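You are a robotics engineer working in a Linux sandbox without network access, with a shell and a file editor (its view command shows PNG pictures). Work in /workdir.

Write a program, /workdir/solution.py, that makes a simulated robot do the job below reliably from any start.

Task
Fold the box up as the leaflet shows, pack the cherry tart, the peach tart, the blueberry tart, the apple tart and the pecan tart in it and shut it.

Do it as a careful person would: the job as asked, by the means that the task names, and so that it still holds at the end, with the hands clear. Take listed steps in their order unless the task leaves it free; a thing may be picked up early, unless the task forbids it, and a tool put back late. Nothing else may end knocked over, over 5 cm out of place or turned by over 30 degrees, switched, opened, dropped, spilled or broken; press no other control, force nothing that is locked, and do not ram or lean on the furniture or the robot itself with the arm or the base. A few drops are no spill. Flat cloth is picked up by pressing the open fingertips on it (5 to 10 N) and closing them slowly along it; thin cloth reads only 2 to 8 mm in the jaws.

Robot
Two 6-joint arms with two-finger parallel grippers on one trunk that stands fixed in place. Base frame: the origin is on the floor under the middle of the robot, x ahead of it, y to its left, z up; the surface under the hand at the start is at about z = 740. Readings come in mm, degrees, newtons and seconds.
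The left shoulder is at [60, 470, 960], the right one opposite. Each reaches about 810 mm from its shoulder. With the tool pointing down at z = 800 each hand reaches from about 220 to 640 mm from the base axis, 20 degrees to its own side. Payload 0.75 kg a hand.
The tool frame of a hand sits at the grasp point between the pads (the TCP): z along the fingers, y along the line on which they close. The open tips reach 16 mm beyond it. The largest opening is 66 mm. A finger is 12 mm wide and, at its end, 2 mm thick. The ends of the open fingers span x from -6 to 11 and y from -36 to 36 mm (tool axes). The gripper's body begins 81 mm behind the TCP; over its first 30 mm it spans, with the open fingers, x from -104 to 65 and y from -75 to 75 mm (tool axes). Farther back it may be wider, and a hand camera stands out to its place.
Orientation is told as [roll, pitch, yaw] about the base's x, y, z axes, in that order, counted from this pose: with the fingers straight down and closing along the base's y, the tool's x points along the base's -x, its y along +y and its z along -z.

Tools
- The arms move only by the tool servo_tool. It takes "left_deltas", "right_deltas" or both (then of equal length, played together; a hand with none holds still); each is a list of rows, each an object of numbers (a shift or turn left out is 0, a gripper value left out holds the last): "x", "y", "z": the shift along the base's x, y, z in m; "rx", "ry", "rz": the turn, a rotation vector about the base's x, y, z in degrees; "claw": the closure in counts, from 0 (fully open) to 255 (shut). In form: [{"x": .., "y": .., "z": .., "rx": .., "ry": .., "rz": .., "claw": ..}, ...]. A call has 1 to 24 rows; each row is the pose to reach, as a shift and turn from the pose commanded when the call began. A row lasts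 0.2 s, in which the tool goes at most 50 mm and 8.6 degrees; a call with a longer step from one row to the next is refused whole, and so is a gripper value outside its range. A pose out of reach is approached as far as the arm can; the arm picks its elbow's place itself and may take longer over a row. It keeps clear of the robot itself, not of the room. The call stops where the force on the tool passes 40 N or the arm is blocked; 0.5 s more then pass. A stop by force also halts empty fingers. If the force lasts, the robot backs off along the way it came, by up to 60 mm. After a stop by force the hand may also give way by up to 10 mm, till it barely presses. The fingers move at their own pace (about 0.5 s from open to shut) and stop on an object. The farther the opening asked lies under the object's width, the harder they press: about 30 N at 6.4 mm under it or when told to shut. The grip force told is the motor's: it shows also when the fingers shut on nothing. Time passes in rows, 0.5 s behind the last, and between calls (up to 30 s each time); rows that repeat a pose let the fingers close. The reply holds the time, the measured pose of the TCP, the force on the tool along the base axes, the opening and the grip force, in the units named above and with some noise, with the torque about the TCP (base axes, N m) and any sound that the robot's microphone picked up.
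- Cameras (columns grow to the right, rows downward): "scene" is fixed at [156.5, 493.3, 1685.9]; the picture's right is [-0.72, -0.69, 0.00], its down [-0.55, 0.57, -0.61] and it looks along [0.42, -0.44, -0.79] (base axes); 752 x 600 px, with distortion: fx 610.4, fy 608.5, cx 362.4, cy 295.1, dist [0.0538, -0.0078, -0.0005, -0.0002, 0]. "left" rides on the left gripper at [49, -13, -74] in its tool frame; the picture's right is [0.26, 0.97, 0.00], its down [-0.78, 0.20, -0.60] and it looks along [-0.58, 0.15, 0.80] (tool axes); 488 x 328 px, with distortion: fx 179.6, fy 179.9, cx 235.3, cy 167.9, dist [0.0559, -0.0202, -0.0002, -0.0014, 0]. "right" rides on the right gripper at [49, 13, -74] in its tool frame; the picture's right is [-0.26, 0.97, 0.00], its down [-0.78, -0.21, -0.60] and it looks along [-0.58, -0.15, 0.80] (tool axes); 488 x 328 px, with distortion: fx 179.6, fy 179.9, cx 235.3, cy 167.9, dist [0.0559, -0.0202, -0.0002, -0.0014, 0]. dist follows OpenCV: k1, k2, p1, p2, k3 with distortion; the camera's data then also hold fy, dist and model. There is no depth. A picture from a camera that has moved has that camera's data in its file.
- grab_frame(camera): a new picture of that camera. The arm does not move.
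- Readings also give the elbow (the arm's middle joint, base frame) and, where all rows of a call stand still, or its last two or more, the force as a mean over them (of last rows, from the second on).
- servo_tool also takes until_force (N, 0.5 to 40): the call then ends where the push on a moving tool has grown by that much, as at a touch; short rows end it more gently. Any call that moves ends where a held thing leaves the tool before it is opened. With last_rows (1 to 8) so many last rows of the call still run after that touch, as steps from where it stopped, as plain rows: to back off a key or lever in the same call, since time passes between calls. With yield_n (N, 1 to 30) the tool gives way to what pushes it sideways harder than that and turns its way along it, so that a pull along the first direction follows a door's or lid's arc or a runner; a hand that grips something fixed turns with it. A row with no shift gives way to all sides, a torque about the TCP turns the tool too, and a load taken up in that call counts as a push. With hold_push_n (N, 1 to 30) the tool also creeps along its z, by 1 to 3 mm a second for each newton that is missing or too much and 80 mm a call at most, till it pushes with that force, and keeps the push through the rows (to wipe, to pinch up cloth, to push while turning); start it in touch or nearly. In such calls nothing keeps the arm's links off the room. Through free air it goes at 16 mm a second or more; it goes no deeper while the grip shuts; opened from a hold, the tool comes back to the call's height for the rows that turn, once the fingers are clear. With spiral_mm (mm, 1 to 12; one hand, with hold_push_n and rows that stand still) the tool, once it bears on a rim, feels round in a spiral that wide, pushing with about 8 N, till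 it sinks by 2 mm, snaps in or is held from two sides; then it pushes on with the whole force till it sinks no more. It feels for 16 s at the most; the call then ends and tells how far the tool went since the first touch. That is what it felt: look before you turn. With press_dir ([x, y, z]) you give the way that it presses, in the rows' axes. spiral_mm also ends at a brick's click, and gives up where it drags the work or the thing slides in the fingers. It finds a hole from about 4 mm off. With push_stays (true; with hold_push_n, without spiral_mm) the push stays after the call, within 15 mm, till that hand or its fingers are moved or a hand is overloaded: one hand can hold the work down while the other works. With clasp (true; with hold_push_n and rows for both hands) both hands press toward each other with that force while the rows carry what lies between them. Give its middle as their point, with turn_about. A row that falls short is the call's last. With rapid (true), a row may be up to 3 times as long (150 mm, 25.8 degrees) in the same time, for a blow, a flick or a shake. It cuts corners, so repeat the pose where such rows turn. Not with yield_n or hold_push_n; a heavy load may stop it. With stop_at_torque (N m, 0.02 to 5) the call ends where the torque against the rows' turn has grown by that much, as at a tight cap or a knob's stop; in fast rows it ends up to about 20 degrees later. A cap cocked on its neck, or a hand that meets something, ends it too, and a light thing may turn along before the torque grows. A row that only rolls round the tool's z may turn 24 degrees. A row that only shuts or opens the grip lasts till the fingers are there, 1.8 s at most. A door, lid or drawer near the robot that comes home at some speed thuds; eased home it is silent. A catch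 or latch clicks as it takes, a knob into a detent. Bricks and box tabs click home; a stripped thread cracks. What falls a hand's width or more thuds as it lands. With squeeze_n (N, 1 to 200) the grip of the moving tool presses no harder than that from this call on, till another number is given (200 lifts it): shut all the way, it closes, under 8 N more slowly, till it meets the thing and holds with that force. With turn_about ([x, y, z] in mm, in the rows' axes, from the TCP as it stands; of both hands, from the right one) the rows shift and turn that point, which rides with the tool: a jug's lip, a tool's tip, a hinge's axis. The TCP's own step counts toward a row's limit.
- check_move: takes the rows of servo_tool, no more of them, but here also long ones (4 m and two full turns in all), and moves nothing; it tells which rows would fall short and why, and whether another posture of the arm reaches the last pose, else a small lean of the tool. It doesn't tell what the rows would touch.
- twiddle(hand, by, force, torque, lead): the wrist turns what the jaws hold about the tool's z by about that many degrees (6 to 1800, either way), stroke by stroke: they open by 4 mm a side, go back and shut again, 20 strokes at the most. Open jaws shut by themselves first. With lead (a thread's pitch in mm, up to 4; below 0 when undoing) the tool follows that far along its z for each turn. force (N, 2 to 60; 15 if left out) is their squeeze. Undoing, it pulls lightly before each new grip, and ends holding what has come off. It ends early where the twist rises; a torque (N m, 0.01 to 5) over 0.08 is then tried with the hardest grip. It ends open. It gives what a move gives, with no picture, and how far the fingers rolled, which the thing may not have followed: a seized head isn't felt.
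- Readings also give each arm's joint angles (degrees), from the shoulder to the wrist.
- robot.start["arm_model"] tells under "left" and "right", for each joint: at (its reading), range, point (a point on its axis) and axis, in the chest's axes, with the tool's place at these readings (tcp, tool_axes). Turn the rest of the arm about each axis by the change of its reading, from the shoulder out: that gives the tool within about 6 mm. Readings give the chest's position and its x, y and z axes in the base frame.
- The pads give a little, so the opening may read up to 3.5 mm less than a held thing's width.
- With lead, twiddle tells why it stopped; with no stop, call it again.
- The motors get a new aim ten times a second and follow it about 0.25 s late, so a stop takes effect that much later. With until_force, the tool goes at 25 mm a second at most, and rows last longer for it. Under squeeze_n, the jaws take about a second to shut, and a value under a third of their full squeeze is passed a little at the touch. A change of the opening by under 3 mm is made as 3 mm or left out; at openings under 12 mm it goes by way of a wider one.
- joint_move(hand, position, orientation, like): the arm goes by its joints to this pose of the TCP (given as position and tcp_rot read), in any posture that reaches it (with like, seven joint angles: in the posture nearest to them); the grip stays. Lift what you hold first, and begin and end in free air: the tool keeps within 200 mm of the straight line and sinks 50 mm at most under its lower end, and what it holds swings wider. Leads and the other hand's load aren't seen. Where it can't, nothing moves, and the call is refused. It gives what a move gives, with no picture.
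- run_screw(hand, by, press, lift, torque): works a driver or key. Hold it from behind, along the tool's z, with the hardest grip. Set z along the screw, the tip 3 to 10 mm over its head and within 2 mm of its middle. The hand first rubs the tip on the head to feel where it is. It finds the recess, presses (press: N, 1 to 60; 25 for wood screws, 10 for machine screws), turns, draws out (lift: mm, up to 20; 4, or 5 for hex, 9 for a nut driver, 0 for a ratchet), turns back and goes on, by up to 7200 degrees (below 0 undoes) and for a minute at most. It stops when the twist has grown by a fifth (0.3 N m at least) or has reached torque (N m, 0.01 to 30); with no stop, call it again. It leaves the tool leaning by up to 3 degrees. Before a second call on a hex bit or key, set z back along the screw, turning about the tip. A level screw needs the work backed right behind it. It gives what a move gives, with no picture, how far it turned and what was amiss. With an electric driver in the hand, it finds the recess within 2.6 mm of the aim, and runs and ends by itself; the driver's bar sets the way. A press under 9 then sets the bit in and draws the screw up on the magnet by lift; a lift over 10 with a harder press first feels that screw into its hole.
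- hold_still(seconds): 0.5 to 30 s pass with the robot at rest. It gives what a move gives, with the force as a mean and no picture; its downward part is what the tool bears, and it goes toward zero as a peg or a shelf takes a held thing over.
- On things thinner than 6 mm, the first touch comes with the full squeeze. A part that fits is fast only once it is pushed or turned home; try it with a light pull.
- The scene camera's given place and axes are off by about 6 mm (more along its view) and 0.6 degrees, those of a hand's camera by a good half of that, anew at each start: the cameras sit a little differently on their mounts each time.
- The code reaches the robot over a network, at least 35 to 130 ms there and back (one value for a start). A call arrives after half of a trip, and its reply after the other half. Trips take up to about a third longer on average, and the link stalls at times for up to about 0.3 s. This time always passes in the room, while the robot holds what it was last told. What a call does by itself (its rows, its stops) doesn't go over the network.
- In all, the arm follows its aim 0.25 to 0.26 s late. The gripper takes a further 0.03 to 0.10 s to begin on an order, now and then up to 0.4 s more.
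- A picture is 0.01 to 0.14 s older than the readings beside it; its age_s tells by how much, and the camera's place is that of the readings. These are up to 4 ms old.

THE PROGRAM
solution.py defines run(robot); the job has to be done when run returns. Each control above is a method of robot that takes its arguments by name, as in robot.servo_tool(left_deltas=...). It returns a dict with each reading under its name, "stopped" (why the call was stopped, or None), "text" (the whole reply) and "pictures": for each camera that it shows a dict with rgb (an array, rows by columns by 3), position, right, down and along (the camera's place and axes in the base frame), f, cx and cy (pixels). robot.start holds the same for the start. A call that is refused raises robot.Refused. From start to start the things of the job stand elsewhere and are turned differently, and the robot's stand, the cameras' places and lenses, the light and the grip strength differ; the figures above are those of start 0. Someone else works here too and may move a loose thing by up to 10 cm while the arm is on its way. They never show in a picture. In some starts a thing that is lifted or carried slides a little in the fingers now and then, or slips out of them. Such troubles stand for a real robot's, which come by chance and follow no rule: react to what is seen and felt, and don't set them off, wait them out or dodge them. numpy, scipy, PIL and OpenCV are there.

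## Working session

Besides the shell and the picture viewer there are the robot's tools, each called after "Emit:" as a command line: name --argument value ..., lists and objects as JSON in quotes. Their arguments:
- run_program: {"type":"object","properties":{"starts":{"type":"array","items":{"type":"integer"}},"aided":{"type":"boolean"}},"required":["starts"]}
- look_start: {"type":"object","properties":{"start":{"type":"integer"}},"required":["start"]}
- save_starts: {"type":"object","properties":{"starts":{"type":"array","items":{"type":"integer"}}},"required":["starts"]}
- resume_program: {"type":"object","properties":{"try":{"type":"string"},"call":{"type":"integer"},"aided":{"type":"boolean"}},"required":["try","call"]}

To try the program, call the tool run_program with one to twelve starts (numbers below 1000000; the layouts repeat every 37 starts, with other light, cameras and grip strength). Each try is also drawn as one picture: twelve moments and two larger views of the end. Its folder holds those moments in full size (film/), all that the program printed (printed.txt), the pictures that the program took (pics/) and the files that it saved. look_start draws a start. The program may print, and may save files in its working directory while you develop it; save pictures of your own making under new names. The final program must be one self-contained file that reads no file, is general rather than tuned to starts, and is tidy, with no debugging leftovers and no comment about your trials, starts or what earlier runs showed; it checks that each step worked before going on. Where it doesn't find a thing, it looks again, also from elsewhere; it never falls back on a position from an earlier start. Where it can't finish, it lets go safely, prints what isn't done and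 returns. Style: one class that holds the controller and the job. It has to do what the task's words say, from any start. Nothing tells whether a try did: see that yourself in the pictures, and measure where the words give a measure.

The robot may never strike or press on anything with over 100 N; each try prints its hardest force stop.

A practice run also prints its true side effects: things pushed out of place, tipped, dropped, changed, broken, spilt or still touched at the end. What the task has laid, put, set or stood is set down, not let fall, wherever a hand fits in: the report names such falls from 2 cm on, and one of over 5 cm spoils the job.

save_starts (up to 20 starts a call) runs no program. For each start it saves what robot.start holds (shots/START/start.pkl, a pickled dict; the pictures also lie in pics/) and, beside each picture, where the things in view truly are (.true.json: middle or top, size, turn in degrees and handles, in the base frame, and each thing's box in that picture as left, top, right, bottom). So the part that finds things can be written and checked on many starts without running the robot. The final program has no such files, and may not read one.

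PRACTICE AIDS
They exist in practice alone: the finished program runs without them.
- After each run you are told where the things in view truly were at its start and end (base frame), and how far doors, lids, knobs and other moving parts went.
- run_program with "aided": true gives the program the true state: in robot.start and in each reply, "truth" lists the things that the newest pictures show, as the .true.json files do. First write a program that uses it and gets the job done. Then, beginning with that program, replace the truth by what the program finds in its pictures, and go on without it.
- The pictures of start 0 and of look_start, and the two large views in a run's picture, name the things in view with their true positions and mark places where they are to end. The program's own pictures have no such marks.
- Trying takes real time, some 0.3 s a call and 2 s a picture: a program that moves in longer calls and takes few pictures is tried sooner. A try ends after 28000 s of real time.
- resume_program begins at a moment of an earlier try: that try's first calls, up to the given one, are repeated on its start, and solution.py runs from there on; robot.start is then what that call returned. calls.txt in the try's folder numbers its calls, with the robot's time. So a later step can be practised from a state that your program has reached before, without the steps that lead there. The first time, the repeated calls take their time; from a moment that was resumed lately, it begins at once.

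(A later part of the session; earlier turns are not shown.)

```bash
cd /workdir && sed -n 520,1080p solution.py
```

```text
FILLINGS = {'cherry': (112, 38, 38), 'peach': (195, 122, 42), 'blueberry': (50, 42, 56),
            'apple': (178, 152, 72), 'pecan': (85, 58, 43)}
CRUST, GROUND = (160, 120, 68), (140, 115, 80)
DISC, FACE = 20.5, 8.0  # the filling's radius, and its height over the tart's middle
SEEN_DISC = {**dict.fromkeys(FILLINGS, 20.3), 'peach': 21.3}  # the radius at which its edge shows
ON_BOARD, ON_TABLE, IN_BOX = TABLE + 20, TABLE + 10, TABLE + 10 + CARD  # heights of a tart's middle


def tint(rgb):
    red, green, blue = np.moveaxis(np.log(np.maximum(rgb, 0) + 8), -1, 0)
    return np.float32([3 * (green - red), 1.5 * (blue - green), 0.6 * green])


def tint_at(shot, belief, points):
    return tint(cv2.remap(shot.rgb, project(shot, belief, points).astype(np.float32), None, cv2.INTER_LINEAR))


def measure_tart(shot, belief, name, middle):
    """Fit a circle to a filling near a place.

    Tells the share of the circle that shows, the tart's middle at the height given, and its middle
    as its apparent size has it."""
    contrast = tint(vec(*CRUST)) - tint(vec(*FILLINGS[name]))
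    spokes = np.array([(cos(a), sin(a), 0) for a in range(0, 360, 9)])
    design, circle = spokes + Z, vec(0, 0, DISC)
    for reach in (9, 5, 3):
        radii = np.r_[np.arange(7, 17), circle[2] + np.arange(-reach - 1.5, reach + 1.6, 0.5)]
        points = middle + vec(*circle[:2], FACE) + spokes[:, None] * radii[:, None]
        crust = np.tensordot(contrast / (contrast @ contrast), tint_at(shot, belief, points), 1)
        crust = cv2.GaussianBlur(np.clip(crust[:, 10:] - np.median(crust[:, :10]), -0.2, 0.75), (5, 1), 0)
        rise = crust[:, 6:] - crust[:, :-6]
        lengths, plain = radii[13:-3][rise.argmax(1)] + spokes @ circle, rise.max(1) > 0.25
        for _ in range(5):
            trust = design.T * plain / (1 + ((lengths - design @ circle) / (reach / 3)) ** 2)
            circle += np.linalg.solve(trust @ design + np.eye(3) / 10, trust @ (lengths - design @ circle))
    eye, face = camera_pose(shot, belief)[0], middle + vec(*circle[:2], FACE)
    share = np.mean(plain & (np.abs(lengths - design @ circle) < 1.6)) * (abs(circle[2] - DISC) < 4.5)
    return share, face - FACE * Z, eye + (face - eye) * SEEN_DISC[name] / circle[2] - FACE * Z


def sight_tarts(shot, belief, middle, reach):
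    """Each place within a square where a picture shows a filling: a score, the kind and the tart's middle."""
    steps = np.arange(-reach - 30, reach + 30, 2.5)
    grid = middle + np.stack(np.meshgrid(steps, steps, 0.0, indexing='ij'), -1)[:, :, 0]
    r = np.hypot(*np.mgrid[-11:12, -11:12]) * 2.5
    weight = np.float32((r < 29) * np.where(r < 16, 0.4, 1))
    weight /= weight.sum()

    def mean(image, factor=1.0):
        return cv2.filter2D(image, -1, weight * factor)

    layers, sightings = tint_at(shot, belief, grid + FACE * Z), []
    variance = np.maximum(sum(mean(layer ** 2) - mean(layer) ** 2 for layer in layers), 0)
    for name, filling in FILLINGS.items():
        model = tint(np.dstack([np.interp(r, DISC + vec(-1, 2, 4, 6), channel)
                                for channel in zip(filling, CRUST, CRUST, GROUND)]))
        model -= np.sum(model * weight, axis=(1, 2), keepdims=True)
        expected = np.sum(model ** 2 * weight)
        likeness = sum(map(mean, layers, model)) / np.sqrt(expected * (variance + expected / 10))
        peaks = (likeness > 0.35) & (likeness == cv2.dilate(likeness, np.ones((15, 15))))
        for score, place in zip(likeness[peaks], grid[peaks]):
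            share, place, _ = measure_tart(shot, belief, name, place)
            if share > 0.65:
                sightings.append((score + share, name, place))
    return sightings


def name_tarts(sightings, names):
    """Give each name to one of the places sighted, by the look of the filling where that is possible."""
    found = {}
    for by_look in (True, False):
        for _, kind, place in sorted(sightings, key=lambda sighting: -sighting[0]):
            free = [name for name in names if name not in found and (name == kind or not by_look)]
            if free and all(np.linalg.norm(place - other) > 40 for other in found.values()):
                found[free[0]] = place
    return found


# Views for a left hand, mirrored for the right: x and y looked at, azimuth, tilt, roll, distance.
TART_VIEWS = ((330, 450, 0, 5, 0, 320), (480, 450, 0, 12, 0, 320))
BOX_VIEWS = ((370, 170, 0, 5, 0, 320), (400, 120, -90, 35, 0, 170), (340, 150, -90, 50, 90, 150),
             (470, 160, -90, 10, 90, 100), (430, 170, -45, 20, -30, 130))
SLOTS = vec((0, 0), (-39, -50), (39, -50), (-39, 50), (39, 50))
HELD = (3, 0, 13)  # where a tart's middle is between the fingers


class BoxJob:
    """The controller and the job."""

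    def __init__(self, robot):
        self.robot = robot
        self.state = robot.start
        self.set_frame(0, 0, 0)
        self.angles = {panel: 0.0 for panel in PANELS}
        self.arms = {hand: SimpleNamespace(bias=np.zeros(6), opening=WIDE) for hand in HANDS}
        self.front, self.back, self.near, self.lane = 'left', 'right', 1, 0
        self.calibration, self.served, self.tarts, self.packed = self.given_mounts(), [], {}, {}
        self.clicked = False

    # ---- Where the arms are ----

    def joints(self, hand):
        """The joint angles as read, refined by the finer reading of the tool's pose."""
        near = np.delete(vec(*self.state[hand + '_joint angles']), 2)
        R = Rotation.from_euler('xyz', self.state[hand + '_tcp_rot'], degrees=True).as_matrix() @ DOWN
        return inverse(hand, vec(*self.state[hand + '_position']), R, near)

    def pose(self, hand):
        """The TCP's true pose in the base frame."""
        return forward(hand, self.joints(hand) + self.arms[hand].bias)

    def tool_point(self, tip, opening):
        return vec(tip[0], tip[1] * opening / 2, tip[2])

    def place(self, hand, tip=TIP):
        """Where a point of the fingers is, in the box frame."""
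        p, R = self.pose(hand)
        return self.to_box(p + R @ self.tool_point(tip, self.state[hand + '_opening']))

    def aimed(self, hand, tip=TIP):
        """Where a point of the fingers was last sent, in the box frame."""
        arm = self.arms[hand]
        return self.to_box(arm.goal[0] + arm.goal[1] @ self.tool_point(tip, arm.opening))

    def to_box(self, point):
        return (point - self.origin) @ self.axes

    def to_base(self, point):
        return self.origin + np.asarray(point, float) @ self.axes.T

    def set_frame(self, x, y, yaw):
        self.box, self.origin, self.axes = vec(x, y, yaw), vec(x, y, TABLE), about_z(yaw)

    # ---- Moving ----

    def take_over(self, hand):
        """Start afresh from where the arm stands, with a commanded pose that is known exactly."""
        arm = self.arms[hand]
        arm.q, arm.goal = self.joints(hand), self.pose(hand)
        arm.way, arm.force = np.zeros(6), np.zeros(3)
        arm.command = p, R = forward(hand, arm.q - slack(hand, arm.q)[0])
        with suppress(self.robot.Refused):
            self.note(self.robot.joint_move(
                hand=hand, position=p.tolist(), like=np.insert(arm.q, 2, 0).tolist(),
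                orientation=Rotation.from_matrix(R @ DOWN).as_euler('xyz', degrees=True).tolist()))

    def command(self, hand, row):
        """The pose to ask for so that the soft arm reaches a row's pose and pushes with its force."""
        arm = self.arms[hand]
        q = inverse(hand, row.p, row.R, arm.q + arm.bias) - arm.bias
        arm.way = arm.way + (np.sign(q - arm.q) - arm.way) * (1 - np.exp(-np.abs(q - arm.q) / 0.06))
        arm.q, arm.goal, arm.opening, arm.force = q, (row.p, row.R), row.opening, row.force
        sag, friction = slack(hand, q)
        p, R, points, axes = chain(hand, q)
        torque = np.sum(np.cross(p + R @ row.tip - points, row.force) * axes, axis=1) / 1000
        asked = q - sag + friction * arm.way + torque / STIFFNESS
        if np.any(asked < JOINT_MIN) or np.any(asked > JOINT_MAX):
            raise RuntimeError(f'the {hand} hand cannot reach its place')
        return asked

    def rows(self, hand, points, R=None, tip=TIP, opening=None, force=None, step=35.0, least=1):
        """Rows that lead a point of the fingers through places in the box frame.

        R and opening are one value, reached at the first place, or one for each place.  The
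        force grows to its new value over the whole way."""
        arm = self.arms[hand]
        points = np.atleast_2d(np.asarray(points, float))
        last = (self.aimed(hand, tip), self.axes.T @ arm.goal[1], arm.opening)
        turns = np.broadcast_to(last[1] if R is None else R, (len(points), 3, 3))
        openings = np.broadcast_to(last[2] if opening is None else opening, len(points))
        path = []
        for target in zip(points, turns, openings):
            shift, swing, gape = target[0] - last[0], rotvec(target[1] @ last[1].T), target[2] - last[2]
            count = int(np.ceil(max(np.linalg.norm(shift) / step, np.linalg.norm(swing) / min(7, step),
                                    abs(gape) / (8 if tip[1] else 22), 1)))
            path += [(last[0] + shift * t, turn(swing * t) @ last[1], last[2] + gape * t)
                     for t in np.arange(1, count + 1) / count]
            last = target
        path += [last] * (least - len(path))
        change = 0 if force is None else self.axes @ vec(*force) - arm.force
        rows = []
        for i, (point, axes, gape) in enumerate(path):
            axes, local = self.axes @ axes, self.tool_point(tip, gape)
            rows.append(SimpleNamespace(p=self.to_base(point) - axes @ local, R=axes, opening=float(gape),
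                                        tip=local, force=arm.force + change * (i + 1) / len(path)))
        return rows

    def play(self, rows, **options):
        """Play rows for one hand or both.  Tells whether they ran to their end."""
        count = max(map(len, rows.values()))
        rows = {hand: own + own[-1:] * (count - len(own)) for hand, own in rows.items()}
        pushes = {hand: arm.force for hand, arm in self.arms.items() if hand not in rows and np.any(arm.force)}
        reached, stop = self.send(rows, options)
        for hand, force in pushes.items() if stop else ():
            self.send({hand: self.rows(hand, self.aimed(hand), force=force @ self.axes, least=3)}, {})
        if 'left the tool' in stop:
            # Card that slides out of a pinch ends a call, but does no harm.
            first = min(reached + 1, count - 1)
            return count == 1 or self.play({hand: own[first:] for hand, own in rows.items()}, **options)
        return reached == count

    def steps(self, rows):
        """The poses to ask for, in steps that the robot accepts, each with the number of its row."""
        kept = {hand: dict(vars(self.arms[hand])) for hand in rows}
        last = {hand: inverse(hand, *self.arms[hand].command, self.arms[hand].q) for hand in rows}
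        steps = []
        try:
            for number, together in enumerate(zip(*rows.values())):
                asked = {hand: self.command(hand, row) for hand, row in zip(rows, together)}
                parts = 1
                for hand in rows:
                    (p0, R0), (p1, R1) = forward(hand, last[hand]), forward(hand, asked[hand])
                    parts = max(parts, np.linalg.norm(p1 - p0) / 47, np.linalg.norm(rotvec(R1 @ R0.T)) / 8.1,
                                np.abs(asked[hand] - last[hand]).max() / 8.1)
                for t in np.arange(1, np.ceil(parts) + 1) / np.ceil(parts):
                    steps.append((number, {hand: (*forward(hand, last[hand] + t * (asked[hand] - last[hand])),
                                                  self.arms[hand].opening) for hand in rows}))
                last = asked
        except RuntimeError:
            for hand in rows:
                vars(self.arms[hand]).update(kept[hand])
            raise
        return steps

    def send(self, rows, options):
        """Send rows to the robot.  Tells how many of them it got through, and why it stopped."""
        steps = self.steps(rows)
        size = int(np.ceil(len(steps) / np.ceil(len(steps) / 24)))
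        for first in range(0, len(steps), size):
            numbers, poses = zip(*steps[first:first + size])
            self.note(self.robot.servo_tool(**{hand + '_deltas': [self.delta(hand, *pose[hand]) for pose in poses]
                                               for hand in rows}, **options))
            for hand in rows:
                self.arms[hand].command = poses[-1][hand][:2]
            stop = self.state['stopped'] or ''
            short = [hand for hand in rows if hand + ' hand out of reach' in self.state['text']]
            for hand in HANDS if stop else short:
                self.take_over(hand)
            if stop or short:
                row = re.search(r'row (\d+)', stop)
                return numbers[min(int(row.group(1)), len(numbers)) - 1 if row else 0], stop
        return steps[-1][0] + 1, ''

    def delta(self, hand, p, R, opening):
        p0, R0 = self.arms[hand].command
        values = (*(p - p0) / 1000, *rotvec(R @ R0.T), np.clip(255 * (1 - opening / WIDE), 0, 255))
        return dict(zip(('x', 'y', 'z', 'rx', 'ry', 'rz', 'claw'), map(float, values)))

    def note(self, reply):
        self.state = reply
        self.clicked |= 'click' in reply['text']

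    def wait(self, seconds):
        self.note(self.robot.hold_still(seconds=seconds))

    def move(self, hand, *way, **how):
        if not self.attempt(hand, *way, **how):
            raise RuntimeError(f'the {hand} hand was stopped')

    def attempt(self, hand, points, R=None, tip=TIP, opening=None, force=None, step=35.0, least=1, **options):
        """Move where a stop does no harm."""
        return self.play({hand: self.rows(hand, points, R, tip, opening, force, step, least)}, **options)

    def stay(self, hand):
        """Take the place where the hand has got to for its aim."""
        arm = self.arms[hand]
        arm.q, arm.goal = self.joints(hand), self.pose(hand)

    def push(self, hand):
        """The force with which the hand reads to push, in the box frame."""
        return -vec(*self.state[hand + '_force']) @ self.axes

    def swing(self, hand, point, R, tip=TIP, opening=None):
        """Go through free air to a pose in the box frame by the joints, which suits large turns."""
        arm = self.arms[hand]
        end = self.rows(hand, point, R, tip, opening, (0, 0, 0))[-1]
        start, goal = arm.q + arm.bias, inverse(hand, end.p, end.R)
        count = int(np.ceil(max(np.max(np.abs(goal - start) / vec(4, 4, 4, 7, 7, 7)), 3)))
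        poses = [forward(hand, q) for q in np.linspace(start, goal, count + 1)]
        lows = np.array([(p + HULL @ axes.T)[:, 2].min() for p, axes in poses])
        dips = np.maximum(np.linspace(lows[0], lows[-1], count + 1) - lows, 0)
        rows = [SimpleNamespace(**{**vars(end), 'p': p + dip * Z, 'R': axes}) for (p, axes), dip in zip(poses, dips)]
        if not self.play({hand: rows[1:]}):
            raise RuntimeError(f'the {hand} hand was stopped')

    def travel(self, hand, point, R, tip=TIP, opening=None, height=90.0, step=35.0):
        """Rise, cross over at a safe height and come down to a place."""
        here = self.aimed(hand)
        if here[2] < height - 1:
            self.move(hand, vec(*here[:2], height), force=(0, 0, 0))
        self.swing(hand, vec(*point[:2], max(height, point[2])), R, tip, opening)
        if point[2] < height:
            self.move(hand, point, tip=tip, step=step)

    def approach(self, hand, point, R, tip=TIP, opening=None, height=90.0):
        """Come down to a place at the box, with a last look at the box from above that place."""
        above = vec(*point[:2], height)
        self.travel(hand, above, R, tip, opening, height)
        if height > 50 and not self.glance(hand):
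            self.inspect(hand)
            self.travel(hand, above, R, tip, opening, height)
        self.move(hand, [above, point], R, tip)

    def press(self, hand, x, y, R, force, looking=True):
        """Hold the card down with the shut fingers."""
        there = np.any(self.arms[hand].force) and np.linalg.norm(self.aimed(hand)[:2] - (x, y)) < 80
        self.let_up(hand)
        go = self.approach if looking and not there else self.travel
        go(hand, (x, y, 14), R, opening=0, height=14 if there else 90)
        self.move(hand, (x, y, CARD + 1), step=4)
        self.move(hand, (x, y, CARD + 1), force=(0, 0, -force), least=4)

    def let_up(self, hand):
        """Take the push off a hand and lift it clear of the card."""
        if np.any(self.arms[hand].force):
            here = self.place(hand)
            self.move(hand, here + Z, force=(0, 0, 0), least=3)
            self.move(hand, here + 14 * Z, step=7)

    def release(self, hand, opening):
        """Open the fingers in one step, and only then lift the limit on their squeeze."""
        self.arms[hand].opening = opening
        self.attempt(hand, self.place(hand), force=(0, 0, 0), least=4)
        self.attempt(hand, self.aimed(hand), squeeze_n=200)

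    def touch_down(self, hand, tip):
        """Lower a fingertip in small steps until it lags behind, and tell its height there."""
        start, lags, pushes = self.aimed(hand, tip), [], []
        for depth in np.arange(0, 8, 0.7):
            self.move(hand, start - depth * Z, tip=tip)
            lags.append(self.place(hand, tip)[2] - self.aimed(hand, tip)[2])
            pushes.append(-self.push(hand)[2])
            if lags[-1] > min(lags) + 1.7 or (pushes[-1] > min(pushes) + 4.5 and lags[-1] > min(lags) + 0.6):
                break
        self.stay(hand)
        return self.place(hand, tip)[2]

    # ---- Looking ----

    def belief(self):
        return {**self.calibration, **self.angles, 'box': self.box}

    def shoot(self, camera):
        data = self.robot.grab_frame(camera=camera)['pictures'][camera]
        return picture(camera, data, {hand: self.joints(hand) for hand in HANDS})

    def given_mounts(self):
        """How the cameras are mounted by the robot's own account."""
        mounts = {('bias', hand): np.zeros(6) for hand in HANDS}
        for camera, data in self.state['pictures'].items():
            p, R = self.pose(camera) if camera in HANDS else (np.zeros(3), np.eye(3))
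            axes = Rotation.from_matrix(vec(data['right'], data['down'], data['along']).T).as_matrix()
            mounts['axes', camera], mounts['mount', camera] = R.T @ axes, vec(*(data['position'] - p) @ R, 0, 0, 0)
        return mounts

    def view(self, x, y, azimuth, tilt, roll, distance):
        """Take a picture with each hand, from places that mirror each other."""
        for hand, side in SIDE.items():
            R = facing(azimuth * side, tilt, roll * side)
            point = self.to_box(vec(x, y * side, TABLE) - distance * R[:, 2])
            self.travel(hand, point, self.axes.T @ R, GRASP, WIDE, height=point[2])
        self.wait(0.5)
        return [self.shoot(hand) for hand in HANDS]

    def survey(self):
        """Find the flat blank and the tarts, and learn from the blank how arms and cameras truly stand."""
        sides = [shot for view in TART_VIEWS for shot in self.view(*view)] + [self.shoot('scene')]
        shots = [shot for view in BOX_VIEWS for shot in self.view(*view)] + [self.shoot('scene')]
        belief, misfits = calibrate(shots, {**self.belief(), 'box': vec(400, 0, 180)}, shots[:2] + shots[-1:])
        self.expect(misfits < 2, 'the pictures of the blank do not agree')
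        self.calibration = {key: belief[key] for key in self.calibration}
        self.set_frame(*belief['box'])
        for hand in HANDS:
            self.arms[hand].bias = belief['bias', hand]
            self.stay(hand)
        self.near = 1 if cos(self.box[2]) < 0 else -1
        self.front, self.back = HANDS[::self.near]
        self.spot_tarts(sides)
        self.served = list(self.tarts.values())

    def glance(self, hand, *panels, leniency=0.0):
        """Find the box and the angles of some panels from where a hand stands.  Tells if they were plain."""
        belief, share = track([self.shoot(hand), self.shoot('scene')], self.belief(), panels)
        if share + leniency < (0.62 if panels else 0.55):
            return False
        self.set_frame(*belief['box'])
        self.angles = {panel: belief[panel] for panel in PANELS}
        return True

    def headroom(self):
        """A height at which the fingers pass over all of the box."""
        return max(edge_ends(placed(self.angles), slice(None))[0, :, 2].max() + 45, 130)

    def inspect(self, hand, *panels):
        """Look at the box from above, and from other places while a doubt remains."""
        end, height = self.end_of(hand), self.headroom()
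        x, y, z = edge_ends(placed(self.angles), carried_by(panels or ['floor']))[0].mean(0)
        self.let_up(hand)
        for number, (tilt, skew, least) in enumerate(((12, 30, 90), (25, 0, 90), (45, 15, 140), (35, 45, 180))):
            R = self.lengthwise(hand, tilt, upright=False, skew=skew)
            spot = vec(np.clip(x, -50, 50), y, z) - R[:, 2] * (height - z) / cos(tilt)
            spot[1] = end * max(end * spot[1], least)
            if ease(hand, [self.to_base(spot)], self.axes @ R) > 2:
                self.travel(hand, spot, R, opening=WIDE, height=height)
                if self.glance(hand, *panels, leniency=0.035 * number):
                    return
        raise RuntimeError('the box cannot be made out')

    def look(self, hand, *panels):
        if not self.glance(hand, *panels):
            self.inspect(hand, *panels)

    def spot_tarts(self, shots):
        """Note the tarts that some pictures show on either side of the table, outside the box."""
        sightings = [sighting for shot in shots for hand, side in SIDE.items() if shot.camera in (hand, 'scene')
                     for sighting in sight_tarts(shot, self.belief(), vec(500, 300 * side, ON_BOARD), 400)
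                     if np.abs(self.to_box(sighting[2])[:2]).max() > 95]
        self.tarts = name_tarts(sightings, [name for name in FILLINGS if name not in self.packed])

    def expect(self, condition, complaint):
        if not condition:
            raise RuntimeError(complaint)

    # ---- Holding and shifting the box ----

    def end_of(self, hand):
        """The sign of the box's y at the end where a hand works."""
        return -1 if hand == self.front else 1

    def lengthwise(self, hand, tilt, upright=True, skew=0.0):
        """Tool axes for fingers that point along the box from the hand's own end.

        Upright jaws have one finger above the other; skew turns the fingers away from the robot."""
        azimuth = -self.end_of(hand) * (90 + skew * self.near)
        return facing(azimuth, tilt, 90 * SIDE[hand] * upright)

    def hold(self, hand, force=16.0, x=0.0, looking=True):
        """Press the box's floor on the table; once the front wall stands, from over that wall."""
        if hand == self.front:
            y, tilt = (10, 28) if self.angles['front'] > 30 else (45, 35)
        else:
            y, tilt = (60, 35) if x or self.angles['front ear', 1] > 60 else (45, 35)
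        spot = vec(x, y * self.end_of(hand), CARD)
        way = self.to_base([spot, spot + 90 * Z])
        R = max((self.lengthwise(hand, tilt + more, skew=15 + 2 * more) for more in (0, -4, 4, -8, 8)),
                key=lambda R: min(ease(hand, way, self.axes @ R), 5))
        self.press(hand, *spot[:2], R, force, looking)

    def stand_back(self, hand, distance=190.0, height=130.0):
        self.let_up(hand)
        self.travel(hand, (0, distance * self.end_of(hand), height), self.lengthwise(hand, 30), height=height)

    def stages_to(self, goal):
        """Places for the box in small steps from where it is to a goal."""
        change = vec(*goal[:2] - self.box[:2], wrap(goal[2] - self.box[2]))
        count = int(max(np.hypot(*change[:2]) / 6, abs(change[2]) / 2, 4))
        return [self.box + change * min(step / count, 1) for step in range(1, count + 3)]

    def slide_blank(self, goal):
        """Slide the blank over the table under two hands that press on it."""
        spots, turns = {self.front: -120 * Y, self.back: 150 * Y}, {}
        for hand in HANDS:
            self.let_up(hand)
        for hand, spot in spots.items():
            way = [in_base(box, spot + height * Z) for box in (self.box, goal) for height in (0, 90)]
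            self.press(hand, *spot[:2], self.axes.T @ easy_axes(hand, way, range(10, 43, 4)), 7)
        for hand in HANDS:
            spots[hand], turns[hand] = vec(*self.aimed(hand)[:2], CARD + 1), self.arms[hand].goal[1]
        rows = {hand: [] for hand in HANDS}
        for box in self.stages_to(goal):
            shifts = {hand: in_base(box, spot) - self.to_base(spot) for hand, spot in spots.items()}
            self.set_frame(*box)
            for hand, shift in shifts.items():
                rows[hand].append(self.rows(hand, spots[hand], self.axes.T @ turns[hand])[-1])
                rows[hand][-1].force = 2.8 * shift / (np.linalg.norm(shift) + 0.5) - 7 * Z
        self.play(rows)
        for hand in HANDS:
            self.let_up(hand)

    def slide_tray(self, goal):
        """Slide the box over the table by its locked front wall."""
        hand, grip = self.front, vec(0, -91.5, 42)
        R = self.lengthwise(hand, 4)
        self.make_way(hand)
        self.let_up(hand)
        self.approach(hand, grip, R, GRASP, 34, height=100)
        self.move(hand, grip, tip=GRASP, opening=0, least=6, squeeze_n=20)
        rows = []
        for box in self.stages_to(goal):
            self.set_frame(*box)
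            rows.append(self.rows(hand, grip + 2 * Z, R, GRASP)[-1])
        self.play({hand: rows})
        self.attempt(hand, grip, tip=GRASP)
        self.release(hand, 34)

    def shift(self, x, y, skew):
        """Bring the box to a place, square to the robot but for a skew that turns its front end inward."""
        goal = vec(x, y, 90 + (90 + skew) * self.near)
        for attempt in range(3):
            if np.hypot(*self.box[:2] - goal[:2]) < 12 and abs(wrap(goal[2] - self.box[2])) < 3:
                return
            if self.angles['front'] < 10:
                self.slide_blank(goal)
            else:
                self.slide_tray(goal)
            self.inspect(self.front)
        self.expect(np.hypot(*self.box[:2] - goal[:2]) < 25, 'the box does not slide to its place')

    def make_way(self, hand):
        """Take the other hand away from the box, unless it is clear of it."""
        other = HANDS[hand == 'left']
        if abs(self.aimed(other)[1]) < 180 or self.aimed(other)[2] < 50:
            self.stand_back(other, 200 if other == self.front else 400, self.headroom() + 15)

    def choose_lane(self, front_end, back_end, best):
        """Choose the y at which to keep the box, so that its ends stay clear of the tarts and their boards."""
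        def merit(y):
            places = [(middle[:2] - (400, y)) * -self.near for middle in self.tarts.values()]
            room = [np.linalg.norm(place - np.clip(place, (-110, front_end), (110, back_end))) for place in places]
            return min([70, *room]) - abs(y * self.near - best) / 20

        self.lane = max(np.arange(-20, 141, 5) * self.near, key=merit)

    def slip_beneath(self, hand, x, y):
        """Get a lower finger under a flat panel's edge while the other hand tips the box up by a side."""
        other, k, end = HANDS[hand == 'left'], self.near, self.end_of(hand)
        low, R = (3, SIDE[hand], 16), self.lengthwise(other, 32, upright=False)
        self.stand_back(hand, abs(y) + 20, 80)
        self.let_up(other)
        grip, pivot, tipped = vec(91.5 * k, -30 * end, 34), vec(-91.5 * k, 0, 0), about_y(-7 * k)
        self.approach(other, grip + 45 * Z, R, GRASP, 56, height=85)
        self.travel(hand, (x, y + 12 * end, 14), self.lengthwise(hand, 42), low, WIDE, height=60)
        self.move(other, grip, tip=GRASP, step=15)
        self.move(other, grip, tip=GRASP, opening=0, least=4)
        self.move(other, pivot + tipped @ (grip - pivot), tipped @ R, GRASP, step=5)
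        self.move(hand, [(x, y + 10 * end, 5), (x, y - 8 * end, 5), (x, y - 15 * end, 11)], tip=low, step=5)
        self.attempt(other, grip, R, GRASP, step=5)
        self.move(other, grip, tip=GRASP, opening=50, least=2)
        self.hold(other, looking=False)
        return low

    # ---- Folding ----

    def lift_ear(self, k):
        """Pick a flat front ear up by friction on its edge and get the lower finger under it."""
        hand, ear, edge = self.front, ('front ear', k), (113 * k, -152.2)
        low = (3, SIDE[hand], 16)
        for attempt in range(6):
            spot, height = vec(edge[0], edge[1] - 1, 0), 11 if attempt and self.aimed(hand)[2] < 80 else 80
            self.approach(hand, spot - 5 * Y + 11 * Z, self.lengthwise(hand, 9), low, WIDE, height)
            self.move(hand, spot - 5 * Y + 3 * Z, tip=low, step=3)
            spot[2] = self.touch_down(hand, low)
            self.move(hand, spot, tip=low, step=1)
            self.move(hand, spot, tip=low, force=3.5 * Y, least=4)
            self.move(hand, spot + 2 * Z, tip=low, step=0.3)
            arc = [spot + 58.7 * vec(0, 1 - cos(a), sin(a)) for a in np.linspace(5, 32, 5)]
            self.move(hand, arc, tip=low, force=vec(0, 2.6, -1), step=1.7)
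            self.wait(1)
            self.move(hand, spot + vec(0, -12, 20), self.lengthwise(hand, 30), low, force=(0, 0, 0), step=5)
            self.angles[ear] = 8
```

```bash
cd /workdir && sed -n 1080,1626p solution.py
```

```text
            self.angles[ear] = 8
            self.look(hand, ear)
            if self.angles[ear] > 5:
                self.move(hand, spot + vec(0, -12, 20), self.lengthwise(hand, 30), low)
                self.move(hand, spot + vec((0, -7, 6), (0, -4, 2), (0, 5, 2), (0, 12, 5)), tip=low, step=3)
                return low
        raise RuntimeError('an ear cannot be picked up')

    def start_side(self, k):
        """Raise a side by its front ear until it stays a little up."""
        hand, side, ear = self.front, ('side', k), ('front ear', k)
        low = self.lift_ear(k)
        bend = 56 if k == self.near else 50
        R = self.lengthwise(hand, 90 - bend) @ about_y(-10 * k * self.near)
        turns = np.arange(0, 51, 5)
        grips = [on_panel(ear, {side: a, ear: bend}, 118 * k, -135) for a in turns]
        axes = np.array([folded(side, {side: a})[0] @ R for a in turns])
        self.move(hand, [on_panel(ear, {ear: a}, 118 * k, -130, 0) for a in (15, 30, 40)], tip=low, step=6)
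        self.move(hand, grips[0], R, GRASP, opening=0, step=5)
        self.move(hand, grips[1:], axes[1:], GRASP, step=5)
        self.wait(2)
        self.move(hand, grips[-1], tip=GRASP, opening=40, least=3)
        self.move(hand, grips[-1] - 45 * axes[-1][:, 2] + 20 * Z, tip=GRASP, step=12)
        self.angles.update({side: 22, ear: 30})

    def flatten_ear(self, k):
        """Press a front ear back, as it would land on the front wall when its side goes over."""
        hand, side, ear = self.front, ('side', k), ('front ear', k)
        spot = on_panel(ear, {side: self.angles[side] - 3}, 103 * k, -140, CARD)
        self.travel(hand, spot + vec(0, 10, 45), self.lengthwise(hand, 25), opening=0, height=70)
        self.move(hand, [spot + vec(0, 3, 15), spot], step=5)
        self.move(hand, spot, force=(0, 0, -3), least=3)
        self.let_up(hand)
        self.angles.update({side: 15, ear: 10})
        self.look(hand, side, ear)

    def overfold_side(self, k):
        """Push a side far over and keep it there, so that it springs back to upright."""
        hand, side, inward = self.front, ('side', k), -k * X
        R, outer = about_y(4 * k) @ self.lengthwise(hand, 25, upright=False), (8, -k, 16)

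        def rim(a):
            return np.maximum(on_panel(side, {side: a}, 139.8 * k, -65, 0) + vec(-k, 0, -12), (-200, -200, 2))

        def face(a):
            return on_panel(side, {side: a}, 127 * k, -65, 0)

        start = self.angles[side]
        self.approach(hand, rim(start) - 7 * inward, R, outer, WIDE, height=70)
        self.move(hand, rim(start), tip=outer, force=1.5 * inward, step=2)
        self.move(hand, [rim(a) for a in np.linspace(start + 4, max(75, start + 8), 9)], tip=outer, step=2.5)
        self.move(hand, [face(a) for a in np.linspace(90, 145, 7)], tip=outer, step=1.6,
                  force=9 * (inward * sin(150) + Z * cos(150)))
        self.wait(12)
        self.move(hand, [face(a) for a in range(140, 89, -10)] + [(106 * k, -65, 42), (108 * k, -65, 80)],
                  tip=outer, force=(0, 0, 0), step=10)
        self.angles.update({side: 90, ('front ear', k): -20, ('back ear', k): -25})
        self.look(hand, side, ('front ear', k), ('back ear', k))

    def fold_side(self, k):
        side, ear = ('side', k), ('front ear', k)
        self.shift(412 if k == self.near else 378, self.lane, 4)
        if self.angles[side] < 10:
            self.hold(self.back, x=55 * k)
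            self.start_side(k)
        for attempt in range(2):
            if self.angles[side] < 40 and self.angles[ear] > 15:
                self.flatten_ear(k)
        if 10 <= self.angles[side] < 80:
            self.hold(self.back)
            self.overfold_side(k)
        self.expect(self.angles[side] >= 80, 'a side does not stand')

    def fold_ear(self, hand, k):
        """Sweep an ear in with one finger and keep it there past the right angle."""
        end, other = self.end_of(hand), HANDS[hand == 'left']
        ear, outer = ('front ear' if end < 0 else 'back ear', k), (3, k * end, 16)
        R = self.lengthwise(hand, 42 if k != self.near and end > 0 else 32, upright=False)

        def spot(a, r=40.0):
            return vec(k * (94 - r * sin(a)), end * (93.5 + r * cos(a)), 16)

        turns = np.linspace(-30, 140, 12)
        self.shift(392, self.lane, 1)
        if not np.any(self.arms[other].force):
            self.stand_back(hand)
            self.hold(other, 10)
        self.approach(hand, spot(-55, 44), about_y(2 * k) @ R, outer, WIDE, height=70)
        self.move(hand, [spot(a) for a in turns], np.array([about_y(k * min(2, 12 - a / 6)) @ R for a in turns]),
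                  outer, np.interp(turns, (30, 90), (WIDE, 30)), step=8)
        self.wait(5)
        self.move(hand, [spot(120), spot(100), spot(80), spot(72) + 60 * Z], tip=outer, step=15)
        self.angles[ear] = 87
        self.look(hand, ear)
        self.expect(self.angles[ear] > 76, 'an ear does not stay in')

    def raise_front(self):
        hand = self.front
        low = self.slip_beneath(hand, 20 * self.near, -196.8)
        turns = np.arange(10, 91, 10)
        arc = [on_panel('inner', {'front': a, 'top': a / 12, 'inner': a / 12}, (20 - a / 5) * self.near, -177, 0)
               for a in turns]
        self.move(hand, arc, np.array([self.lengthwise(hand, max(42 - a / 4, 28)) for a in turns]), low, step=8)
        self.wait(3)
        self.move(hand, [(0, -135, 85), (0, -160, 125)], tip=low, step=12)
        self.angles.update(front=50, top=1, inner=1)
        self.inspect(hand, 'front', 'inner')
        self.expect(self.angles['front'] > 35, 'the front wall does not stay up')

    def roll_front(self):
        """Roll the inner wall over the ears with the upper finger, while the lower one backs the front wall."""
        hand = self.front
        high, low = (3, -SIDE[hand], 16), (3, SIDE[hand], 16)
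        if self.angles['top'] + self.angles['inner'] < 45:
            turns, reaches = np.linspace(26, 159, 12), np.full(12, -189)
            self.move(hand, [(0, -190, 125), (0, -185, 65)], self.lengthwise(hand, 28), high, 24, step=20)
            self.move(hand, [(0, -150, 72), (0, -125, 81), (0, -100, 86)], tip=high, step=8)
        else:
            turns, reaches = np.linspace(110, 159, 5), np.linspace(-180, -187, 5)
            self.travel(hand, (0, -140, 34), self.lengthwise(hand, 58), low, WIDE, height=110)
            self.move(hand, (0, -100, 34), tip=low, force=3 * Y, step=6)
            self.move(hand, (0, -100, 32), self.lengthwise(hand, 22), low, 42, step=4)
        tilts = np.interp(turns, (90, 150), (28, -20))
        arc = np.array([on_panel('inner', {'front': 90, 'top': min(0.8 * a, 95), 'inner': a - min(0.8 * a, 95)},
                                 0, y, 0) for a, y in zip(turns, reaches)])
        gapes = np.where(tilts > 0, (arc[:, 1] + 99) / cos(tilts),
                         (arc[:, 1] + 99) * cos(tilts) + (arc[:, 2] - 50) * sin(tilts))
        self.attempt(hand, arc, np.array([self.lengthwise(hand, t) for t in tilts]), high, np.maximum(gapes, 24),
                     force=(0, -1, -3), step=5)
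        self.lock_front()
        self.release(hand, np.clip(self.state[hand + '_opening'] + 20, 40, WIDE))
        self.move(hand, (0, -92, 64), step=15)
        self.check_front()

    def lock_front(self):
        """Pinch the rolled wall and work its inner layer down until the tabs click."""
        hand, self.clicked = self.front, False
        for push in (10, 14, 18):
            # Jaws that lean back lift the wall as they close, so that its tabs slide over the floor.
            self.attempt(hand, (0, -88, 18), self.lengthwise(hand, -20), (3, -SIDE[hand], 16), 19, (0, 0, 0),
                         step=1.5, least=8, squeeze_n=25)
            self.attempt(hand, self.aimed(hand), opening=0, least=6, squeeze_n=13)
            self.attempt(hand, (0, -93, 25), self.lengthwise(hand, -3), step=3)
            self.attempt(hand, (0, -93, 21), force=(0, 0, -push), step=1, least=6)
            if self.clicked or self.state[hand + '_opening'] > 14:
                return
            self.release(hand, 24)

    def seat_front(self):
        """Press the rolled wall down, so that its tabs go home."""
        hand = self.front
        self.travel(hand, (0, -89, 60), self.lengthwise(hand, 4, upright=False), opening=0)
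        self.attempt(hand, (0, -89, 51.5), step=3)
        self.attempt(hand, (0, -89, 51.5), force=(0, 0, -24), least=10)
        self.let_up(hand)
        self.check_front()

    def check_front(self):
        """See how the rolled wall stands.  Its narrow top cannot be made out, but goes with the rest."""
        self.angles.update(front=89, top=87, inner=92)
        self.inspect(self.front, 'front', 'inner')
        if self.angles['front'] < 80:
            self.angles.update(top=45, inner=60)
            self.inspect(self.front, 'front', 'inner')

    def fold_front(self):
        def rolled():
            return self.angles['front'] > 80 and self.angles['top'] + self.angles['inner'] > 160

        if self.angles['front'] < 35:
            self.shift(392, self.lane, 1)
            self.raise_front()
        if not np.any(self.arms[self.back].force):
            self.hold(self.back, looking=False)
        if not rolled():
            self.roll_front()
        if rolled():
            self.seat_front()
        self.expect(rolled(), 'the front wall does not lock')
        self.angles.update(top=87, inner=92)

    def wing_grip(self, k, angles):
        """Place and axes for a pinch on the front end of a wing."""
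        wing = ('wing', k)
        flat = facing(-90 - 21 * k, 90, 90 * SIDE[self.back] * k * self.near)
        return on_panel(wing, angles, 117 * k, 299), folded(wing, angles)[0] @ flat

    def follow(self, hand, poses, **how):
        self.move(hand, [pose[0] for pose in poses], np.array([pose[1] for pose in poses]), GRASP, **how)

    def raise_back(self):
        """Lift the lid by its near wing and stand the back wall up.  The wing stays in the fingers."""
        hand, k = self.back, self.near
        low = self.slip_beneath(hand, 110 * k, 312.6)
        self.move(hand, [on_panel(('wing', k), {'back': 0.6 * a, 'lid': 0.4 * a}, 112 * k, 290, 0)
                         for a in range(8, 41, 8)], tip=low, step=10)
        self.follow(hand, [self.wing_grip(k, {'back': 32, 'lid': 18})], opening=0, step=6)
        self.follow(hand, [self.wing_grip(k, {'back': 32 + 58 * t, 'lid': 18 - 15 * t})
                           for t in np.linspace(0.1, 1, 10)], step=12)
        self.wait(6)
        self.follow(hand, [self.wing_grip(k, {'back': a, 'lid': 0}) for a in (80, 70, 60)], step=15)
        self.angles.update(back=60, lid=0)

    def turn_wing(self, k):
        """Turn a pinched wing over, lower the lid and let go."""
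        hand, wing = self.back, ('wing', k)
        start = vec(self.angles['back'], self.angles['lid'], 0)
        self.follow(hand, [self.wing_grip(k, dict(zip(('back', 'lid', wing), angles)))
                           for angles in np.linspace(start, (60, 0, 130), 14)[1:]], step=12)
        self.wait(4)
        back = [self.wing_grip(k, {'back': 60 - 15 * t, 'lid': -6 * t, wing: 130 - 45 * t})
                for t in np.linspace(0.2, 1, 5)]
        self.follow(hand, back, step=12)
        self.move(hand, back[-1][0], tip=GRASP, opening=44, least=3)
        self.move(hand, back[-1][0] - 100 * back[-1][1][:, 2], tip=GRASP, step=15)
        self.angles.update({wing: 75, 'back': 36, 'lid': -1})
        self.look(hand, 'back', 'lid', wing)

    def squeeze_wing(self, k):
        """Squeeze a wing down on the lid between the jaws, so that it springs back to just past upright."""
        hand, wing = self.back, ('wing', k)
        roll = -SIDE[hand]
        under, rest = (3, -roll, 16), dict(self.angles)
        lifted = {'back': rest['back'] + 8, 'lid': rest['lid'] + 6}

        def pose(angles, lean, y=292.0, below=1.0):
            return (on_panel('lid', angles, 63.5 * k, y, -below),
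                    folded(wing, {**angles, wing: 180 - lean})[0] @ facing(-90, 90, 90 * roll))

        def follow(poses, **how):
            self.move(hand, [p[0] for p in poses], np.array([p[1] for p in poses]), under, **how)

        leans, gapes = (50, 35, 15, 0, 0), (64, 48, 35, 25, 13)
        self.swing(hand, *pose(rest, 65, 400, 28), under, WIDE)
        follow([pose(rest, 65, below=28), pose(lifted, 65, below=5)], step=15)
        follow([pose(lifted, lean) for lean in leans], opening=gapes, step=5)
        self.wait(7)
        follow([pose(lifted, lean) for lean in leans[-2::-1]] + [pose(rest, 55, below=28)],
               opening=(*gapes[-2::-1], WIDE), step=12)
        follow([pose(rest, 55, 400, 28)], step=20)
        self.angles.update({wing: 91, 'lid': max(rest['lid'], 3)})
        self.inspect(hand, 'back', 'lid', wing)

    def take(self, hand, grip):
        """Come along the fingers to a grip on a panel that stands free, and pinch it."""
        def line_up():
            point, R = grip()
            self.travel(hand, point - 75 * R[:, 2], R, GRASP, WIDE, height=point[2] + 75)

        line_up()
        if not self.glance(hand, 'back', 'lid'):
            self.inspect(hand, 'back', 'lid')
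            line_up()
        point, R = grip()
        self.follow(hand, [(point - 45 * R[:, 2], R), (point, R)], step=15)
        self.move(hand, point, tip=GRASP, opening=0, least=4)

    def fold_wing(self, k):
        wing = ('wing', k)
        self.shift(*(400, self.lane, 8) if k == self.near else (365, 0, 0))
        if self.angles['back'] < 15:
            self.raise_back()
            self.turn_wing(k)
        elif not np.any(self.arms[self.front].force):
            self.hold(self.front)
        if self.angles[wing] < 55:
            self.take(self.back, lambda: self.wing_grip(k, self.angles))
            self.turn_wing(k)
        for attempt in range(2):
            if 55 <= self.angles[wing] < 86:
                self.squeeze_wing(k)
        self.expect(self.angles[wing] > 83, 'a wing does not stand')

    def fold_flap(self):
        hand = self.back

        def grip(angles):
            return on_panel('flap', angles, 0, 360), folded('flap', angles)[0] @ self.lengthwise(hand, 90)

        if not np.any(self.arms[self.front].force):
            self.hold(self.front)
        self.take(hand, lambda: grip(self.angles))
        poses = [grip({**self.angles, 'flap': a}) for a in np.linspace(self.angles['flap'] + 10, 100, 10)]
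        self.follow(hand, poses, step=12)
        self.wait(3)
        self.follow(hand, poses[-2:4:-1], step=15)
        self.move(hand, poses[5][0], tip=GRASP, opening=40, least=3)
        self.move(hand, poses[5][0] - 60 * poses[5][1][:, 2], tip=GRASP, step=15)
        self.angles['flap'] = 55
        self.look(hand, 'back', 'lid', 'flap')
        self.expect(self.angles['flap'] > 42, 'the flap does not stay bent')

    # ---- Packing ----

    def crossing(self, hand):
        """The height at which a hand goes to and from the box."""
        return self.headroom() + 15 if hand == self.back else 90

    def holds_tart(self, hand):
        return self.arms[hand].opening == 0 and 30 < self.state[hand + '_opening'] < 56

    def seen_in_box(self, hand):
        """The places in the box at which a hand sees a tart."""
        sightings = sight_tarts(self.shoot(hand), self.belief(), vec(*self.box[:2], IN_BOX), 70)
        places = [self.to_box(middle)[:2] for middle in name_tarts(sightings, FILLINGS).values()]
        return [place for place in places if np.abs(place).max() < 75]

    def count_in(self, hand, name):
        """Take a tart for packed if a hand sees one more in the box than there was."""
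        for place in self.seen_in_box(hand):
            if all(np.linalg.norm(place - other) > 30 for other in self.packed.values()):
                self.packed[name] = place
                return True
        return False

    def hover(self, hand, middle, tilt, distance=0.0, height=0.0):
        """Bring the open fingers over a tart, or some way short of that, and take a picture."""
        way = (middle, vec(*middle[:2], TABLE + max(self.crossing(hand), 140)))
        R = self.axes.T @ easy_axes(hand, way, range(tilt, 42, 3))
        point = self.to_box(middle) + 45 * Z - distance * R[:, 2]
        self.travel(hand, point, R, HELD, WIDE, max(height, point[2]))
        return self.shoot(hand)

    def find_tart(self, hand, name, tilt):
        """Tell a tart's middle from two looks.  If it has been moved, its size tells whether it is on a board."""
        middle = self.tarts.pop(name)
        shot = self.hover(hand, middle, tilt, 85, self.crossing(hand))
        places = [place for _, _, place in sight_tarts(shot, self.belief(), middle, 120)
                  if np.abs(self.to_box(place)[:2]).max() > 95
                  and all(np.linalg.norm(place - other) > 25 for other in self.tarts.values())]
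        middle = min(places, key=lambda place: np.linalg.norm(place - middle), default=middle)
        moved = all(np.linalg.norm(middle - place) > 20 for place in self.served)
        shot = self.hover(hand, middle, tilt)
        ray = camera_pose(shot, self.belief())[0] - middle
        for height in (ON_BOARD, ON_TABLE):
            guess = middle + ray * (height - middle[2]) / ray[2]
            share, middle, by_size = measure_tart(shot, self.belief(), name, guess)
            if not moved or by_size[2] > height - 5:
                break
        self.expect(share > 0.5, 'it is not where it was')
        return middle

    def pick(self, hand, middle):
        """Take a tart gently by its rim and lift it."""
        point = self.to_box(middle)
        self.move(hand, [point + 15 * Z, point], tip=HELD, step=10)
        self.move(hand, point, tip=HELD, opening=0, least=8, squeeze_n=3.5)
        self.move(hand, point + 40 * Z, tip=HELD, step=12)
        self.expect(self.holds_tart(hand), 'it is not in the fingers')

    def put(self, hand, slot):
        """Carry the tart in the fingers level to the box, and set it down on its floor."""
        point, tilt = vec(*slot, IN_BOX - TABLE + 1.5), np.degrees(np.arccos(-self.arms[hand].goal[1][2, 2]))
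        R = self.lengthwise(hand, tilt, upright=False)
        self.travel(hand, (*slot, 90), R, HELD, height=self.crossing(hand))
        self.glance(hand)
        self.expect(self.holds_tart(hand), 'it has slipped from the fingers')
        self.attempt(hand, [(*slot, 80), point + 15 * Z, point], R, HELD, step=10)
        self.release(hand, 58)
        self.move(hand, (*slot, 90), tip=HELD, step=15)

    def free_slot(self, hand):
        """A place in the box with room for a tart: the middle, or else one at the hand's own end."""
        def merit(slot):
            room = min([52, *(np.linalg.norm(slot - other) for other in self.packed.values())])
            return room, not np.any(slot), slot[1] * self.end_of(hand)

        return max(SLOTS, key=merit)

    def pack(self, name):
        self.shift(405, self.lane, 0)
        if name not in self.tarts:
            self.make_way(self.front)
            self.inspect(self.front)
            if self.count_in(self.front, name):
                return
            self.spot_tarts([shot for view in TART_VIEWS for shot in self.view(*view)] + [self.shoot('scene')])
        self.expect(name in self.tarts, 'it cannot be found')
        hand = HANDS[int(self.tarts[name][1] < 0)]
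        slot = self.free_slot(hand)
        way = self.to_base([(*slot, 10), (*slot, self.crossing(hand))])
        tilt = max(range(12, 40, 3),
                   key=lambda tilt: min(ease(hand, way, self.axes @ self.lengthwise(hand, tilt, upright=False)), 4))
        self.make_way(hand)
        self.pick(hand, self.find_tart(hand, name, tilt))
        self.put(hand, slot)
        self.expect(self.count_in(hand, name), 'it is not seen in the box')

    # ---- Shutting ----

    def swing_lid(self):
        """Push the lid most of the way over, while the other hand keeps the box from sliding."""
        front, back = self.front, self.back
        rest = vec(self.angles['back'] - 10, self.angles['lid'])

        def behind(wall, lid, y=250.0):
            return on_panel('lid', {'back': wall, 'lid': lid}, 0, y, -1)

        self.let_up(front)
        self.travel(front, (0, -112, 30), self.lengthwise(front, 56), opening=0, height=110)
        self.move(front, (0, -100, 30), step=6)
        self.travel(back, behind(*rest, 360), self.lengthwise(back, 72), opening=0, height=220)
        self.move(back, [behind(*a) for a in np.linspace((*rest, 295), (82, max(6, rest[1]), 250), 7)], step=15)
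        self.move(back, [behind(86, a) for a in np.linspace(max(6, rest[1]) + 8, 66, 8)],
                  np.array([self.lengthwise(back, t) for t in np.linspace(70, 50, 8)]), step=10)
        self.angles.update(back=86, lid=68)

    def tuck_flap(self):
        """Take the lid's corner between the fingers, push the flap in and lower the lid until the flap is inside."""
        front, back = self.front, self.back
        high = (3, -SIDE[front], 16)

        def corner(*stages, above=0.0, **how):
            points, turns, gapes = [], [], []
            for lid, flap in stages:
                angles = {'back': 88, 'lid': lid, 'flap': flap}
                top = on_panel('lid', angles, 0, 303, 0)
                span = top - on_panel('flap', angles, 0, 356, 0)
                points.append(top + above * Z)
                turns.append(self.lengthwise(front, heading(span[1:])))
                gapes.append(np.linalg.norm(span))
            return self.rows(front, points, np.array(turns), high, gapes, **how)

        self.move(front, [(0, -165, 60), (0, -165, 160)], step=25)
        flap = self.angles['flap']
        self.play({front: corner((66, flap), above=30, step=25)})
        self.glance(front, 'lid')
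        self.play({front: corner((66, flap), (72, flap), step=5)})
        self.move(back, self.aimed(back) + vec(0, 15, 25), step=10)
        self.move(back, [(0, 120, 100), (0, 120, 40)], self.lengthwise(back, 40), step=25)
        stand = vec(0, 100, 40)
        self.move(back, stand, step=5)
        rows = corner((72, 70), (72, 88), (73, 108), force=(0, 1.7, 0), step=7)
        self.play({front: rows, back: self.rows(back, stand, force=(0, -1.7, 0), least=len(rows))})
        self.play({front: corner((77, 106), (85, 102), step=3)})
        top = vec(*self.aimed(front, high)[:2], self.place(front, high)[2])
        rows = self.rows(front, [top, top], np.array([self.lengthwise(front, t) for t in (27, 3)]), high, (34, 60),
                         force=(0, 0, 0), step=4)
        self.play({front: rows, back: self.rows(back, stand + 3 * Y, force=(0, 0, 0), least=len(rows))})

    def square_up(self):
        """Push the back wall of a box that is nearly shut upright, against the other hand."""
        front, back = self.front, self.back
        ends = {hand: self.end_of(hand) * Y for hand in HANDS}
        for hand, end in ends.items():
            self.travel(hand, 130 * end + 40 * Z, self.lengthwise(hand, 45), opening=0, height=110)
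        self.play({hand: self.rows(hand, 100 * end + 40 * Z, force=-2 * end, step=4) for hand, end in ends.items()})
        self.play({hand: self.rows(hand, 103 * end + 40 * Z, force=(0, 0, 0), least=3) for hand, end in ends.items()})
        self.move(front, [(0, -120, 45), (0, -120, 100)], step=15)
        self.move(front, (0, -61.5, 90), self.lengthwise(front, 3), (3, -SIDE[front], 16), 60, step=15)

    def press_lid(self):
        """Press the lid down level with one fingertip, while the other hand stands behind the back wall."""
        front, back = self.front, self.back
        self.move(front, (0, -61.5, 51), tip=(3, -SIDE[front], 16), step=3, least=8)
        self.wait(6)
        self.move(back, self.aimed(back) + vec(0, 25, 25), force=(0, 0, 0), step=8)
        self.stand_back(back, 230)

    def check_lid(self):
        """See how the lid stands.  The walls' edges look the same with it wide open, but then the tarts show."""
        self.angles.update(back=89, lid=91, flap=89)
        try:
            self.inspect(self.front, 'back', 'lid')
        finally:
            if self.seen_in_box(self.front):
                self.angles.update(back=52, lid=35, flap=60)

    def gape(self):
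        """By how many degrees the lid stands up from level."""
        return 180 - self.angles['back'] - self.angles['lid']

    def shut(self):
        if self.gape() > 20:
            self.shift(405, self.lane, 0)
            self.swing_lid()
            self.tuck_flap()
        else:
            self.square_up()
        self.press_lid()
        self.check_lid()
        self.expect(self.gape() < 2.5 and self.angles['back'] > 84, 'the lid does not stay shut')

    # ---- The job ----

    def stages(self):
        """What is to be done, in its order: its name, the step, and the panels that the step may leave anywhere."""
        yield 'find the blank', self.survey, None
        self.choose_lane(-235, 369, 50)
        ways = (-self.near, self.near)
        for k in ways:
            yield 'raise a side', partial(self.fold_side, k), (('side', k), ('front ear', k), ('back ear', k))
        for hand, ear in ((self.front, 'front ear'), (self.back, 'back ear')):
            for k in ways:
                yield 'turn an ear in', partial(self.fold_ear, hand, k), (('side', k), (ear, k))
        yield 'lock the front wall', self.fold_front, ('front', 'inner')
        for k in ways[::-1]:
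            yield 'fold a wing of the lid', partial(self.fold_wing, k), ('back', 'lid', ('wing', k))
        yield "fold the lid's flap", self.fold_flap, ('back', 'lid', 'flap')
        self.choose_lane(-130, 315, 20)
        for name in FILLINGS:
            yield f'pack the {name} tart', partial(self.pack, name), ('back', 'lid')
        yield 'shut the box', self.shut, ('back', 'lid', 'flap')

    def let_go(self):
        """Set down what a hand carries, open both, draw them back along their fingers and lift them clear."""
        for hand in HANDS:
            if self.holds_tart(hand):
                self.attempt(hand, (*self.aimed(hand)[:2], 8), step=5, until_force=8)
            self.release(hand, min(self.state[hand + '_opening'] + 20, WIDE))
            here, along = self.aimed(hand), self.pose(hand)[1][:, 2] @ self.axes
            if here[2] < self.headroom():
                back = here - 40 * along * (1, 1, along[2] < 0)
                self.attempt(hand, [back, (*back[:2], max(back[2], self.headroom()))], step=15)

    def withdraw(self):
        self.let_go()
        for hand, side in SIDE.items():
            self.travel(hand, self.to_box(vec(380, 330 * side, TABLE + 250)), self.axes.T @ facing(0, 0, 0), height=250)

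    def achieve(self, name, step, panels):
        """Do a step; where it fails, let go, see how things stand and try again."""
        for attempt in range(4):
            try:
                if attempt:
                    self.let_go()
                if attempt and panels is not None:
                    self.inspect(self.back if 'lid' in panels else self.front, *panels)
                step()
                return True
            except (RuntimeError, self.robot.Refused) as trouble:
                print(f'Trying to {name}: {trouble}.')
        return False

    def run(self):
        for hand in HANDS:
            self.take_over(hand)
        stages = self.stages()
        for name, step, panels in stages:
            if not self.achieve(name, step, panels):
                print('Not done:', ', '.join(dict.fromkeys([name, *(stage[0] for stage in stages)])))
                break
        self.achieve('withdraw', self.withdraw, None)


def run(robot):
    BoxJob(robot).run()
```

```bash
cd /workdir && cp solution.py old/final_v1.py
```

```text
(no output)
```

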